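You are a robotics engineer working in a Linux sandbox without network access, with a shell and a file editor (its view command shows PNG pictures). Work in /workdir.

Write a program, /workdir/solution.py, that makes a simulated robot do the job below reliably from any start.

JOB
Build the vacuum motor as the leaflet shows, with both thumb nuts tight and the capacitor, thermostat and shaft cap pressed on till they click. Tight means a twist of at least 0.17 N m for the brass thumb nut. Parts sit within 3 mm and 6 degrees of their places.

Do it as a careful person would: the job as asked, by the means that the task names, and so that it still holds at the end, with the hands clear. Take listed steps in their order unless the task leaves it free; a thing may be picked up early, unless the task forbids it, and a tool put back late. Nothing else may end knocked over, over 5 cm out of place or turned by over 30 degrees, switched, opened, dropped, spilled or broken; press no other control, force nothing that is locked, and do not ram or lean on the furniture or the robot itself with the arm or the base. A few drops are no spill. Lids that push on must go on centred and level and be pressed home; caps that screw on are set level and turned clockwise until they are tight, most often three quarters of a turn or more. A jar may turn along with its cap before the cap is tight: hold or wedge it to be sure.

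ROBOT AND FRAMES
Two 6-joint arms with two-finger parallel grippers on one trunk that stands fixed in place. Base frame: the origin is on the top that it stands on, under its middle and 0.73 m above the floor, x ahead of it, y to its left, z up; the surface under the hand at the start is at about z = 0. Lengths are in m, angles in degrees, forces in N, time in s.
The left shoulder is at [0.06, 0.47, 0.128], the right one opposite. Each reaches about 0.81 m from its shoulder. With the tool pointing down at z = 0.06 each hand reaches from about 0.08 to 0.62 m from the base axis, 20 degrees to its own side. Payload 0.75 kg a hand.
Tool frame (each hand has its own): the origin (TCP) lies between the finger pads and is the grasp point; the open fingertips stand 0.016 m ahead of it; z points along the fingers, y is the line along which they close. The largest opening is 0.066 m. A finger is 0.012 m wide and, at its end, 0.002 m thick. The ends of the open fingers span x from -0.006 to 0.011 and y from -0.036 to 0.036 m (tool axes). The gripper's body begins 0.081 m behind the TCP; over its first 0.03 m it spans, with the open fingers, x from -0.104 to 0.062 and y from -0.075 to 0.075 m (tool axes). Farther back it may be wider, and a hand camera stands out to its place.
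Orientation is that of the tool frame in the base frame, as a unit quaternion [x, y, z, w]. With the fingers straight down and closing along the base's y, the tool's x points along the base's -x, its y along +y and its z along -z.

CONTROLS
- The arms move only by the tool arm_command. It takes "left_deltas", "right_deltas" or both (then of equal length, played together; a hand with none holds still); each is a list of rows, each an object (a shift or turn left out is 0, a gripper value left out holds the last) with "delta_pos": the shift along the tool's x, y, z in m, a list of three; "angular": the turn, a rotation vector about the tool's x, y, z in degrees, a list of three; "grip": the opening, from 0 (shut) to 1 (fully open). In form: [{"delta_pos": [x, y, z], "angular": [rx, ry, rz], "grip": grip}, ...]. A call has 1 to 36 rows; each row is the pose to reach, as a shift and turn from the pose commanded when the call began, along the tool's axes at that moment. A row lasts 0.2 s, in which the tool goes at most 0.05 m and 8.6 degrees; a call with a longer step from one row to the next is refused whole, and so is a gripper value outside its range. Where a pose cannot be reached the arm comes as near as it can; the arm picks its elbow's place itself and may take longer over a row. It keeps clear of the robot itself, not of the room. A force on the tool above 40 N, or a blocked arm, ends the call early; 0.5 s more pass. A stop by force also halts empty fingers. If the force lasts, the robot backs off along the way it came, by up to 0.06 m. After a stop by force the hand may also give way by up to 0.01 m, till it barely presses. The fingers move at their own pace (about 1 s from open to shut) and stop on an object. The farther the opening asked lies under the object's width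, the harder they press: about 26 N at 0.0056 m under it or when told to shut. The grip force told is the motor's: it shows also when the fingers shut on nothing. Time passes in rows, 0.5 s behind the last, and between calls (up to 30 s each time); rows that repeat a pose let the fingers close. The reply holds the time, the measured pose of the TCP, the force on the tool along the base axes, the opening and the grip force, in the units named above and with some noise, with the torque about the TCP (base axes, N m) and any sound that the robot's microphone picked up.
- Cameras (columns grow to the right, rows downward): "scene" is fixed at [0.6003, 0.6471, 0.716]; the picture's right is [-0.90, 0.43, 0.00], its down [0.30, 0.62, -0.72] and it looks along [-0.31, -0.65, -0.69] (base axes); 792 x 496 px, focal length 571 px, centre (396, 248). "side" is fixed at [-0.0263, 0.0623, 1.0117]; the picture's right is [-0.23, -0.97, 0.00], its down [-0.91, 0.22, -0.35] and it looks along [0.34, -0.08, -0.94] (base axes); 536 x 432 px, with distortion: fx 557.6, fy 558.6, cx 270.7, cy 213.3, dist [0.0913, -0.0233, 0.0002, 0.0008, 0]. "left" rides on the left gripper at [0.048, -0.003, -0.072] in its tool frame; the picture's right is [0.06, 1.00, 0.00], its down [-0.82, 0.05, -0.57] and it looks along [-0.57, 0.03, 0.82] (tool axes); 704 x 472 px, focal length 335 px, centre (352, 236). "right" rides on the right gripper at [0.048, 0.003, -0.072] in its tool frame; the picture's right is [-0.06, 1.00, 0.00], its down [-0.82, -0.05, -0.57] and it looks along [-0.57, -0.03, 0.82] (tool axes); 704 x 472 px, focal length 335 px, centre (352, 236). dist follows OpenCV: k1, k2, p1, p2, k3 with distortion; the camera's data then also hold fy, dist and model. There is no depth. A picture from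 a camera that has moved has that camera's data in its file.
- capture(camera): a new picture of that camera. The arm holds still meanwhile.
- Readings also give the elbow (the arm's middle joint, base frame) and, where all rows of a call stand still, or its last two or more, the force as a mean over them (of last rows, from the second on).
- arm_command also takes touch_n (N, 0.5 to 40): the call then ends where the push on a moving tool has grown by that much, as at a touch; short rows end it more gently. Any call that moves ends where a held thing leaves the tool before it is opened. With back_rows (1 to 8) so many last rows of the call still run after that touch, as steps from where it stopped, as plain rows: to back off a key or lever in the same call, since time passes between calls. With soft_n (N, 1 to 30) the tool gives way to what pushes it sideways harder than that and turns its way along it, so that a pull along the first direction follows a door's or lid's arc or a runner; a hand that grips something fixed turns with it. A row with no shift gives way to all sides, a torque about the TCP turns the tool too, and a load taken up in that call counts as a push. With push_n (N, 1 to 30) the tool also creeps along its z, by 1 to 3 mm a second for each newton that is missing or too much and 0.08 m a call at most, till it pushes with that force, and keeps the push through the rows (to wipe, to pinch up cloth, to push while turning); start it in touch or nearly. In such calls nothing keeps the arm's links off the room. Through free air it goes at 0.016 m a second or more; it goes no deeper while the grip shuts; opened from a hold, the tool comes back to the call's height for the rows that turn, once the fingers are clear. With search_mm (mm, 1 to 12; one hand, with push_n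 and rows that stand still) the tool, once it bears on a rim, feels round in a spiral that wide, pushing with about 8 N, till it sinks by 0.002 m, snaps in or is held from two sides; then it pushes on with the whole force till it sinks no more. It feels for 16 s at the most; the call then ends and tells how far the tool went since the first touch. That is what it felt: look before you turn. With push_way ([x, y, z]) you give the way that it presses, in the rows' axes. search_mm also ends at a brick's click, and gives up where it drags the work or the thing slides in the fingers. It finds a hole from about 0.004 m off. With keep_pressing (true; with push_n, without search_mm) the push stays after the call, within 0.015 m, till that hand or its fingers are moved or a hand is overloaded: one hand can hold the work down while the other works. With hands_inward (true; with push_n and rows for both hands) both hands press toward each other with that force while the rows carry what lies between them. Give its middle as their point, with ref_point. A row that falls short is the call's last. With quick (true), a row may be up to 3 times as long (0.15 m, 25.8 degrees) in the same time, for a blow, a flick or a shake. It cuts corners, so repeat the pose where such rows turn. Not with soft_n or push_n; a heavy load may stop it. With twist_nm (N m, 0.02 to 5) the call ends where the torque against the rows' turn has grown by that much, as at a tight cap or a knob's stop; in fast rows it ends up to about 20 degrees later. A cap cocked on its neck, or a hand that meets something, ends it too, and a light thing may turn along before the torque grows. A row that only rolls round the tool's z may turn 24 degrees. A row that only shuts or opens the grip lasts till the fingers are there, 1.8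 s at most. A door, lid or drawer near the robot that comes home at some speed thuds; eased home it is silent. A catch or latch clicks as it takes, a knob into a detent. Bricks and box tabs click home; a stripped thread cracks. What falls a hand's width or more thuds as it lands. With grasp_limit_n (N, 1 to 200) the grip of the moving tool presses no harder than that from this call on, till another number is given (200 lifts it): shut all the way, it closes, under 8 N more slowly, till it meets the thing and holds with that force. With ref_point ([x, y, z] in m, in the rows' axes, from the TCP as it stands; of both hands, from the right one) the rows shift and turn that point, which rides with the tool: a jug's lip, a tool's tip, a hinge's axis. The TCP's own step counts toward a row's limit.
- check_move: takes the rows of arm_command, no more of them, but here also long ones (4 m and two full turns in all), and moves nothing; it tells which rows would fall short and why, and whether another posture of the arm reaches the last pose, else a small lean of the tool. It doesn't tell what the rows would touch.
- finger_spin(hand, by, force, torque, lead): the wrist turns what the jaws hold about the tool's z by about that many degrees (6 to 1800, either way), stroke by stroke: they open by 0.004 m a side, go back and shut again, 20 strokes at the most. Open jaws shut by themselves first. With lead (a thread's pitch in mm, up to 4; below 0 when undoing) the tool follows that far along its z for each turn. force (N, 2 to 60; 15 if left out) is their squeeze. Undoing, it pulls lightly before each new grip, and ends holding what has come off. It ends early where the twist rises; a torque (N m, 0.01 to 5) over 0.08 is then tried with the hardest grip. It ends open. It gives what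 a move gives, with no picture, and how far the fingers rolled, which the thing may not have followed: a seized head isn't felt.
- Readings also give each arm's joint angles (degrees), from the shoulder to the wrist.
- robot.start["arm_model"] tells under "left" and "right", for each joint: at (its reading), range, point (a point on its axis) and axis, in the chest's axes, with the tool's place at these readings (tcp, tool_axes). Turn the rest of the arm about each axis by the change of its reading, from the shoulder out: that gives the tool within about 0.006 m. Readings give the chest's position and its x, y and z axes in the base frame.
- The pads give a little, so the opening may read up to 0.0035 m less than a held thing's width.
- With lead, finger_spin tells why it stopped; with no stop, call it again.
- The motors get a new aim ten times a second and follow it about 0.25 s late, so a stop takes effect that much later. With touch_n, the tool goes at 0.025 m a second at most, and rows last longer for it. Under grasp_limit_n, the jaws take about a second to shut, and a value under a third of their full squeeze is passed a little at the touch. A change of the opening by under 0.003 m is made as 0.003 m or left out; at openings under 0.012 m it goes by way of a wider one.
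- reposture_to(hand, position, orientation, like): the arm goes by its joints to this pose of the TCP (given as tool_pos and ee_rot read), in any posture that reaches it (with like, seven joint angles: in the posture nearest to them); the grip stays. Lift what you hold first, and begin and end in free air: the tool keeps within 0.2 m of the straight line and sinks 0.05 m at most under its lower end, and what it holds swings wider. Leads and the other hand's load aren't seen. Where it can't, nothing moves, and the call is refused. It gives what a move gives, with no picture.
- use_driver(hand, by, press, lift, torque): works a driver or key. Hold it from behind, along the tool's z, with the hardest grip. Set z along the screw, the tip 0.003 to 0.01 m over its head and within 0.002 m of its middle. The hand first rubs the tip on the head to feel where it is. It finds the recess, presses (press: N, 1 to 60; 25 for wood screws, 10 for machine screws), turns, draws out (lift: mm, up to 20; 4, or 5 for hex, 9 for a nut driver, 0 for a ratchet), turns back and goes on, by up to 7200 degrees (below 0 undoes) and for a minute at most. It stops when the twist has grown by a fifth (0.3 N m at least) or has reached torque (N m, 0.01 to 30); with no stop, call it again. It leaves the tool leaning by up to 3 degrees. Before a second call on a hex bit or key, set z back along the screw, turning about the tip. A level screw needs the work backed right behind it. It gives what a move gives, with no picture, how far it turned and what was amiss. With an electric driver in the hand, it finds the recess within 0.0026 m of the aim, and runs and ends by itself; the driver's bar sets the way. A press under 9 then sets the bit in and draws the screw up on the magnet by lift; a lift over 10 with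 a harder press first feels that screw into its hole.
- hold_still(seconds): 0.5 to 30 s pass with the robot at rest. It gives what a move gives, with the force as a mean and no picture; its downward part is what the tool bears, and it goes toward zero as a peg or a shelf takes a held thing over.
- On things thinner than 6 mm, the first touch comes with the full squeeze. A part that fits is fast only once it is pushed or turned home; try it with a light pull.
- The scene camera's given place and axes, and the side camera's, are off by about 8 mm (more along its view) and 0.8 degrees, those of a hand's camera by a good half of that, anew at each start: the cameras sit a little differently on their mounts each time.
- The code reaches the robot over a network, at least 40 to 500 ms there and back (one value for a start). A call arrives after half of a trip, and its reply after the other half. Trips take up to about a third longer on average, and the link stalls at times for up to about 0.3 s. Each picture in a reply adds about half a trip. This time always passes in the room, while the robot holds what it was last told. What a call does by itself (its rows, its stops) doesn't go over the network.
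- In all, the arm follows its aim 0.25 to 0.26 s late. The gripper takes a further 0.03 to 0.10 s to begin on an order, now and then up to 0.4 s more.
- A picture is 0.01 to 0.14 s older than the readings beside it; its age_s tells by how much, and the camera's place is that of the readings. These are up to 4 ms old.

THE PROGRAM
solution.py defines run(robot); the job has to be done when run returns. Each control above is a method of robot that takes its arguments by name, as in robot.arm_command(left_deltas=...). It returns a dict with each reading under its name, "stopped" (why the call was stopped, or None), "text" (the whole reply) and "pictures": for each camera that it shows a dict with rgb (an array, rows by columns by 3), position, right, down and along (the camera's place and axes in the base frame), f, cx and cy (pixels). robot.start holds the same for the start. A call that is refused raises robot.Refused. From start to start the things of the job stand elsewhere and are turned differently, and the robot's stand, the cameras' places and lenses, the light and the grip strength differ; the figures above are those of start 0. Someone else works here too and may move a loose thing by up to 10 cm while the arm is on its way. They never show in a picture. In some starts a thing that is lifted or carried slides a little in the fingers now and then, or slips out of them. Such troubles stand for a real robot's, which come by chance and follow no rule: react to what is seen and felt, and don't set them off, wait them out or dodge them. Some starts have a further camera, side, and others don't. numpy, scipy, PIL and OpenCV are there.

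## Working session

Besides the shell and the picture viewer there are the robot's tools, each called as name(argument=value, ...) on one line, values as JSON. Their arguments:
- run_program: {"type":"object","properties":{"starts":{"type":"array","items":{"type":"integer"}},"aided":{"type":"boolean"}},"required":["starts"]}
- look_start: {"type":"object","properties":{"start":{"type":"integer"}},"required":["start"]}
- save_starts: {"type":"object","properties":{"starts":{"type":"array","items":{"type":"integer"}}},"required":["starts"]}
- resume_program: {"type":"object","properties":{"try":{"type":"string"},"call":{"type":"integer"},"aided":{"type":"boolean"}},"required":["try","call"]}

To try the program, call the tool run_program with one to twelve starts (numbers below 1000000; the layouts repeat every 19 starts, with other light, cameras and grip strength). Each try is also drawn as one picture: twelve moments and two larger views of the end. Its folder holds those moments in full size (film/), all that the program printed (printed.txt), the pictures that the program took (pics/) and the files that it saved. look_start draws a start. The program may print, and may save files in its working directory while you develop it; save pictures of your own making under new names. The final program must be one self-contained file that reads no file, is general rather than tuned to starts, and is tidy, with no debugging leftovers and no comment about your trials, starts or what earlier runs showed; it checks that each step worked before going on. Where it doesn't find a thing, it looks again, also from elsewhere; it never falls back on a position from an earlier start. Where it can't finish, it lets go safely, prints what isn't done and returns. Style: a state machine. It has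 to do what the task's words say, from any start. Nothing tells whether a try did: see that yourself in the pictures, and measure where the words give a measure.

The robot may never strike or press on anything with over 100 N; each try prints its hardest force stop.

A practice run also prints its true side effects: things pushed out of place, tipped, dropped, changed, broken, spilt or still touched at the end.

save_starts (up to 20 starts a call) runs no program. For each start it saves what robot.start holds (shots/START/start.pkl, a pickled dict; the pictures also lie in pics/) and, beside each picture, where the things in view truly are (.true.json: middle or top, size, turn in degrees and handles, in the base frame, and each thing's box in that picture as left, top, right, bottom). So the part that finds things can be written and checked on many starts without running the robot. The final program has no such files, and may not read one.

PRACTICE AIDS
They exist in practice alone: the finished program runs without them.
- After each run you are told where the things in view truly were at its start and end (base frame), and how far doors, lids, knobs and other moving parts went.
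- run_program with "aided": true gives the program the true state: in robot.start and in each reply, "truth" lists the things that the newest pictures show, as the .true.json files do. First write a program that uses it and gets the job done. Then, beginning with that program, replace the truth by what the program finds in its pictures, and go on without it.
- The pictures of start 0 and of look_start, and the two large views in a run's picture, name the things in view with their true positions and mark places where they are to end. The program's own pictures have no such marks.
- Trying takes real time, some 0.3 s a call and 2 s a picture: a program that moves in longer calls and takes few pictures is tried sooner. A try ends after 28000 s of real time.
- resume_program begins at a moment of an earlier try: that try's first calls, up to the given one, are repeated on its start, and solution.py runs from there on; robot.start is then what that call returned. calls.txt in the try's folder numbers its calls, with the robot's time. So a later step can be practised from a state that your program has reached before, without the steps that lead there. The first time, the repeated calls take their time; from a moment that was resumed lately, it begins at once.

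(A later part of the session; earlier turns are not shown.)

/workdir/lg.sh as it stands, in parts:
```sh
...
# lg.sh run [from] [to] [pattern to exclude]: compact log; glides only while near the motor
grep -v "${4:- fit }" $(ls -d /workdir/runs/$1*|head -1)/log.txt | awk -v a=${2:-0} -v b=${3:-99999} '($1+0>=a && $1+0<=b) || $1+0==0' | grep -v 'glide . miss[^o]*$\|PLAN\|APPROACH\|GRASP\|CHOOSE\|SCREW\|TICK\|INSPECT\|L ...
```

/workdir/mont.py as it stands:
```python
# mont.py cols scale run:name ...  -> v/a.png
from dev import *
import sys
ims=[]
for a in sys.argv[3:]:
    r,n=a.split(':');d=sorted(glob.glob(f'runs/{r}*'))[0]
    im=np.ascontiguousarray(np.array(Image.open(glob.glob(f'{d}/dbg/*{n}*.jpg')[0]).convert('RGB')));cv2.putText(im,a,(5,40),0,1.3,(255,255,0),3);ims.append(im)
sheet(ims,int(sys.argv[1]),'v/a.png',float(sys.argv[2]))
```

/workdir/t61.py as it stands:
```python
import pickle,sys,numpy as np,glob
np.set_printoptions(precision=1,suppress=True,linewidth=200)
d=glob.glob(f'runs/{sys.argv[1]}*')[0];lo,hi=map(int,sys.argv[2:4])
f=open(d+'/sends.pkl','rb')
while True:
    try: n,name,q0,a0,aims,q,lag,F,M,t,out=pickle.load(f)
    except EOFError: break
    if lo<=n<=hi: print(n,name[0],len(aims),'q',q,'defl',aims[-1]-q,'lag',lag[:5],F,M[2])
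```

View /workdir/v/a.png

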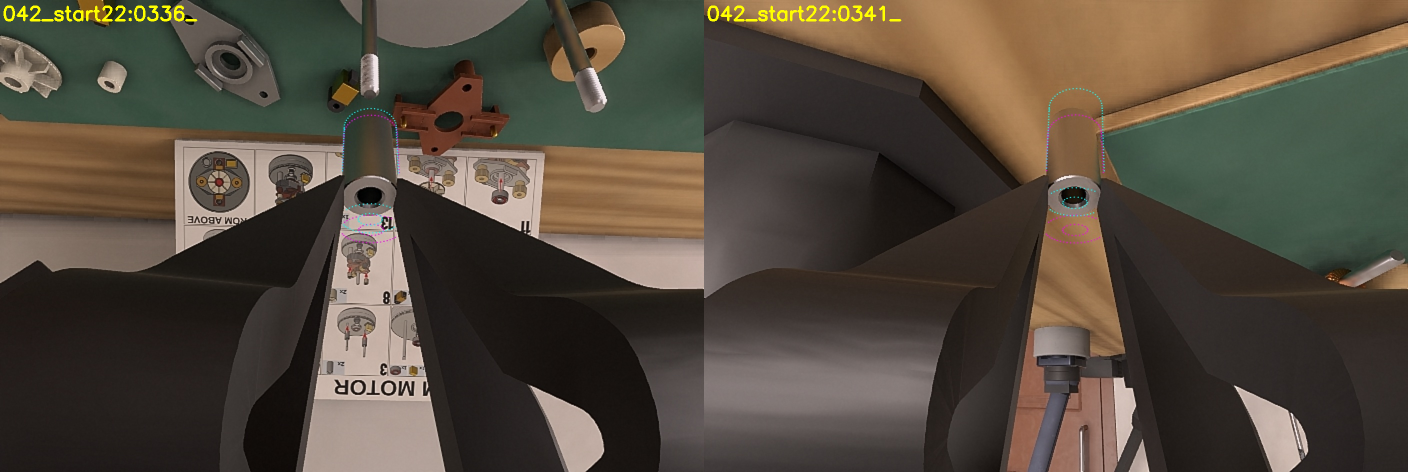

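```bash
cd /workdir && grep -v " fit " runs/042_start26/log.txt | awk '($1+0>=622 && $1+0<=640)||($1+0>=700 && $1+0<=716)||($1+0>=745 && $1+0<=764)||($1+0>=835 && $1+0<=852)' | sed 's/  */ /g;s/\[ /[/g' | grep -v "PLAN\|APPROACH\|CHOOSE\|glide" | cut -c1-210
```

```text
627 1179s seen thumb nut q1.11 lead 0.58 n0 at [123.6 109.9 7.4] moved [-1. -0.1 -2.9] 0deg tilt 0 
627 1179s GRASP thumb nut cpu185 10:51 194MB
632 1188s gripped miss [0.2 1.4 -1. ] w20.8
634 1190s CHECK held [0.8 0.1 3.6] [-0.2 0.7 0. ] w20.8 SLID
634 1190s BRING thumb nut cpu185 10:51 194MB
635 1194s ! arm_command stopped in row 8 (left hand): the held thing left the tool; the commanded pose is now the measured one ['heard: thud', 'stopped in row 8 (left hand): the held thing left the tool; the co
635 1194s TROUBLE the part slipped
635 1194s RECOVER thumb nut cpu186 10:51 194MB
703 1294s move left lean -135 (0, 17, 90, 22) cost 5.0 [424. 107. 23.]
706 1321s seen thumb nut q0.61 lead 0.38 n0 at [60.7 46.6 10.2] moved [-2.7 0.5 -0.3] 1deg tilt 179 
706 1321s GRASP thumb nut cpu214 10:52 226MB
711 1329s gripped miss [0.5 1.1 0.7] w20.5
713 1331s CHECK held [-1. 0. -0.3] [0. 0.2 -0. ] w20.5 
713 1331s PUT_DOWN thumb nut cpu215 10:53 226MB
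715 1342s ! arm_command stopped in row 25 (left hand): the held thing left the tool; the commanded pose is now the measured one ['heard: thud', 'stopped in row 25 (left hand): the held thing left the tool; the 
715 1342s TROUBLE the part slipped
715 1342s RECOVER thumb nut cpu215 10:53 226MB
753 1393s move left lean 140 (0, 17, 90, 22) cost 4.4 [424. 11. 23.]
757 1409s seen thumb nut q1.12 lead 0.51 n0 at [241.3 344.3 21. ] moved [-0.6 -0. -1.7] 1deg tilt 179 
757 1409s GRASP thumb nut cpu229 10:54 176MB
762 1418s gripped miss [-0.5 0.3 2.8] w20.8
763 1421s ! arm_command stopped in row 8 (left hand): the held thing left the tool; the commanded pose is now the measured one ['stopped in row 8 (left hand): the held thing left the tool; the commanded pose is
763 1421s TROUBLE the part slipped
763 1421s RECOVER thumb nut cpu230 10:54 176MB
838 1556s move left lean 5 (0, 17, 90, 22) cost 1.1 goal
843 1568s seen thumb nut q1.63 lead 0.76 n0 at [208. -85.4 21.3] moved [-0.7 -0.6 -0.7] 1deg tilt 1 
843 1568s GRASP thumb nut cpu247 10:55 193MB
848 1576s gripped miss [-0.4 1.3 -0.3] w20.5
850 1579s CHECK held [1.4 0.1 0.9] [-0.1 1.3 0. ] w20.5 
850 1579s BRING thumb nut cpu248 10:56 193MB
851 1582s ! arm_command stopped in row 6 (left hand): the held thing left the tool; the commanded pose is now the measured one ['stopped in row 6 (left hand): the held thing left the tool; the commanded pose is
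851 1582s TROUBLE the part slipped
851 1582s RECOVER thumb nut cpu248 10:56 193MB
```

```bash
cd /workdir && for d in runs/04[0-2]_start*; do echo "$d $(grep -c GRASP $d/log.txt) grasps: $(awk '/GRASP/{p=$4" "$5} /left the tool/{printf "[%s slip %s] ",$1,p} /SLID/{printf "(%s %s) ",$1,p}' $d/log.txt | sed 's/ cpu[0-9]*//g')"; done
```

```text
runs/040_start0 0 grasps: 
runs/041_start0 0 grasps: 
runs/042_start19 21 grasps: (634 thumb nut) (652 thumb nut) 
runs/042_start20 2 grasps: 
runs/042_start21 17 grasps: [768 slip thumb nut] 
runs/042_start22 27 grasps: (140 capacitor) (344 steel spacer) 
runs/042_start23 21 grasps: (177 bearing) 
runs/042_start24 18 grasps: (124 capacitor) 
runs/042_start26 26 grasps: (145 capacitor) (354 armature) (634 thumb nut) [635 slip thumb nut] [715 slip thumb nut] [763 slip thumb nut] [851 slip thumb nut] (901 thumb nut) 
runs/042_start27 22 grasps: (69 thermostat) (338 bearing) (485 armature) (747 thumb nut) 
runs/042_start29 28 grasps: (365 armature) (1201 thumb nut) 
runs/042_start32 22 grasps: (90 thermostat) (147 capacitor) (494 brush) (504 brush) (518 brush) (532 brush) [1299 slip thumb nut] [1497 slip thumb nut] 
runs/042_start35 20 grasps: (498 armature) [1130 slip thumb nut] (1311 thumb nut) (1322 thumb nut) (1344 thumb nut) 
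runs/042_start36 19 grasps: (147 capacitor) [180 slip bearing] (509 brush plate) (554 brush) [666 slip end bracket] (726 end bracket) [1326 slip thumb nut] [1516 slip thumb nut] 
```

```bash
cd /workdir && grep -v " fit " runs/042_start32/log.txt | awk '($1+0>=484 && $1+0<=534)' | sed 's/  */ /g;s/\[ /[/g;s/glide . miss.* off /off /; s/ M\[[^]]*\]//' | grep -v "PLAN\|APPROACH\|CHOOSE\|glide" | cut -c1-170
```

```text
485 1012s gripped miss [-0.3 -0.3 0. ] w15.0
487 1014s CHECK held [0.1 0.5 1.3] [0.5 -0.2 -0.1] w15.0 
487 1014s BRING brush cpu174 10:48 186MB
489 1041s INSERT brush cpu187 10:49 186MB
491 1041s CHECK held [0.1 0.8 1.2] [0.5 -0.2 -0. ] w15.0 
491 1041s WATCH [-1.3 -1.8 15. ] [-0.5 -0.2 0.4] play [0.6 0.3 0.4] [0. -0. -0.4] held [0.1 0.8 1.2] [0.5 -0.2 -0. ]
492 1045s off [-1.1 1. 10.5] [0.1 0. -0.1] F[6.2, 23.7, 4.1] w15.0 
494 1045s CHECK held [0. 3.8 -0.1] [3. 0.2 0.2] w15.0 SLID
494 1045s WATCH [-0.6 3.6 8.9] [2.5 0.5 0.2] play [0.6 0.3 0.5] [0. -0. -0.5] held [0. 3.8 -0.1] [3. 0.2 0.2]
495 1049s off [1.4 -1.1 2.6] [-0.1 0. -0. ] F[-4.6, -14.2, -3.9] w15.0 
496 1051s off [-0.5 0.6 -1.5] [0. 0.1 0. ] F[1.0, 3.1, 8.6] w15.0 
497 1052s shove off [-0.9 1.5 -4.5] [0.1 0.2 0.3] F[4.4, 12.3, 9.8] w15.0 
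497 1052s LOWER brush cpu190 10:49 186MB
498 1054s off [-2.1 3.1 -5.7] [0.7 0.6 0.2] F[2.8, 10.3, 13.5] w15.0 
499 1056s off [-0.4 0.8 10.1] [-0.1 -0. 0. ] F[-5.6, -20.0, -7.1] w15.0 
499 1056s INSERT brush cpu190 10:49 186MB
501 1056s CHECK held [-0. 3.7 -0. ] [2.9 0.4 0.3] w15.0 
501 1056s WATCH [0.1 1.5 10.5] [-0.3 0.2 -0.4] play [-0.1 -0.5 0.3] [0. -0. 0.] held [-0. 3.7 -0. ] [2.9 0.4 0.3]
502 1060s off [-0.8 -1.1 10.5] [-0.3 0.2 0.1] F[7.3, 24.4, 5.8] w15.0 
504 1060s CHECK held [-0.5 6.9 2.1] [4.5 1.2 -1. ] w15.0 SLID
504 1060s WATCH [-1.4 2.1 12.5] [1.4 1. -1.1] play [-0.1 -0.7 0.4] [0. -0. -0.] held [-0.5 6.9 2.1] [4.5 1.2 -1. ]
505 1064s off [-1.7 0.2 1.7] [-0.2 0.1 0.1] F[-1.1, -3.2, 1.4] w15.0 
506 1066s off [-0.3 0.4 0.2] [0.4 0.5 0.2] F[6.3, 23.2, 5.1] w15.0 
507 1067s shove off [-0.1 0.7 0.2] [0.7 0.6 0.2] F[6.7, 22.0, 6.6] w15.0 
508 1069s off [2.2 -0.1 10. ] [0.2 0. 0.1] F[-5.6, -19.2, -6.4] w15.0 
509 1070s off [-0.6 0.4 5.8] [0.2 0. 0.1] F[-3.5, -9.2, 0.2] w15.0 
510 1072s off [-0.4 0.2 -0.2] [0.2 0.5 -0.1] F[6.1, 21.1, 5.0] w15.0 
511 1074s shove off [0.2 0.1 -0.1] [0.1 0.7 0.1] F[6.7, 21.9, 7.2] w15.0 
512 1075s off [0.5 -0.4 9. ] [0.1 -0.2 -0.1] F[-5.3, -21.0, -6.0] w15.0 
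513 1077s off [0.6 -0.3 4.5] [0.1 0.2 -0.3] F[6.2, 24.0, 4.3] w15.0 
514 1079s off [-0. -0.3 -0.2] [0.1 0.5 -0.1] F[5.5, 18.5, 3.7] w15.0 
515 1080s shove off [0.1 -0.2 -0.3] [0.1 0.8 -0.1] F[5.8, 21.9, 7.1] w15.0 
516 1082s off [1.4 -0.4 10.3] [0.2 0. -0.1] F[-5.6, -20.3, -5.8] w15.0 
518 1082s CHECK held [0.3 4.5 5.4] [9.1 0.1 -0.6] w15.0 SLID
518 1082s WATCH [1.9 -2.6 14.5] [4.7 -1. 0.3] play [0. 0. 0.] [0. 0. 0.] held [0.3 4.5 5.4] [9.1 0.1 -0.6]
519 1086s off [0.7 2.2 4.1] [-0.2 -0.1 -0.2] F[-6.6, -20.1, -6.0] w15.0 
520 1088s off [-0.3 -0. 0.4] [0.4 0.4 0.3] F[8.4, 24.2, 6.3] w15.0 
521 1090s off [0.8 -0.2 8.6] [0. 0.2 0.3] F[-6.6, -20.2, -6.9] w15.0 
522 1091s off [-2.5 -2.5 7.4] [0.3 0.6 0.3] F[0.3, 1.0, 4.5] w15.0 
523 1093s off [-0.6 0.1 -2.3] [0.3 0.2 -0. ] F[4.8, 15.0, 5.5] w15.0 
523 1093s LOWER brush cpu194 10:50 186MB
524 1095s off [-1.8 -0.1 -4.7] [0.4 0.9 0.1] F[3.2, 15.1, 12.9] w15.0 
525 1097s off [0.2 -0.5 8.1] [-0.3 -0.2 -0. ] F[-6.8, -20.3, -7.3] w15.0 
525 1097s INSERT brush cpu194 10:50 186MB
527 1097s TROUBLE the part is not in the fingers
527 1097s RECOVER brush cpu195 10:50 186MB
528 1100s off [0.9 -0.8 16.4] [-0.2 -0.1 -0.1] F[-7.2, -21.1, -7.2] w15.0 
532 1122s CHECK held [0.1 -0.1 9.9] [3.6 0.2 -0.5] w15.0 SLID
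533 1125s off [232.7 -55.8 -121.6] [1.8 -1.1 -160.4] F[-6.8, -6.9, 8.7] w15.0 
534 1128s off [231.5 -53.2 -127.5] [1.1 -0.8 -160.6] F[2.3, -1.9, 24.9] w15.0 
```

```bash
cd /workdir && ls runs/042_start32/dbg | grep -E "^0(49[0-9]|50[0-9]|51[0-9])" | tr '\n' ' '; python3 mont.py 3 0.45 042_start32:0494_ 042_start32:0499_l 042_start32:0499_r 042_start32:0504_ 042_start32:0518_l 042_start32:0518_r 2>&1 | tail -1
```

```text
0491_left.jpg 0491_right.jpg 0494_left.jpg 0494_right.jpg 0501_left.jpg 0501_right.jpg 0504_left.jpg 0504_right.jpg 0518_left.jpg 0518_right.jpg IndexError: list index out of range
```

```bash
cd /workdir && python3 mont.py 3 0.46 042_start32:0491_l 042_start32:0494_l 042_start32:0504_l 042_start32:0491_r 042_start32:0494_r 042_start32:0504_r 2>&1 | tail -1; python3 t61.py 042_start32 488 500 | cut -c1-200
```

```text
488 r 35 q [ 74.1  39.2  44.  -26.3  87.7  72.1] defl [ 0.1 -0.5 -0.9 -0.3  0.1  0.1] lag [ 0.  0.  0.  0. -0.] [-5.7, -18.9, -5.5] 0.14
489 l 18 q [-36.4   1.1  99.2 -32.9  67.3  71.6] defl [ 0.  -0.2 -1.2 -0.3 -0.   0.2] lag [-0.  0. -0.  0.  0.] [-7.4, 4.9, -1.5] -0.11
492 r 3 q [ 74.1  39.   45.5 -26.9  86.4  73.3] defl [-0.2 -2.6  0.7 -0.1 -0.5  0.3] lag [-0. -0.  0. -0. -0.] [6.2, 23.7, 4.1] -0.07
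495 r 4 q [ 73.6  39.2  45.4 -24.5  87.4  72.8] defl [-0.3  0.1 -1.9  0.2  0.6 -0.5] lag [-0.  -0.2  0.3  0.  -0.1] [-4.6, -14.2, -3.9] 0.04
496 r 4 q [ 73.6  39.7  45.5 -24.6  86.7  72.9] defl [-0.1 -0.4  0.3 -0.1 -0.5  0.3] lag [-0.   0.1 -0.2  0.   0.1] [1.0, 3.1, 8.6] -0.08
497 r 3 q [ 73.5  39.5  46.3 -24.6  85.9  73. ] defl [-0.1 -0.3  0.2 -0.1 -0.2  0.5] lag [-0.   0.1 -0.2  0.   0.1] [4.4, 12.3, 9.8] -0.09
498 r 5 q [ 73.6  39.4  46.9 -25.2  85.   73.6] defl [-0.2  0.1  0.2  0.6 -0.2  0.2] lag [-0.   0.1 -0.2  0.   0.1] [2.8, 10.3, 13.5] -0.12
499 r 4 q [ 73.5  40.3  42.1 -24.4  89.3  71.6] defl [-0.2 -0.  -1.5  0.2  0.4 -0.3] lag [-0.   0.1 -0.1  0.   0.1] [-5.6, -20.0, -7.1] 0.06
```

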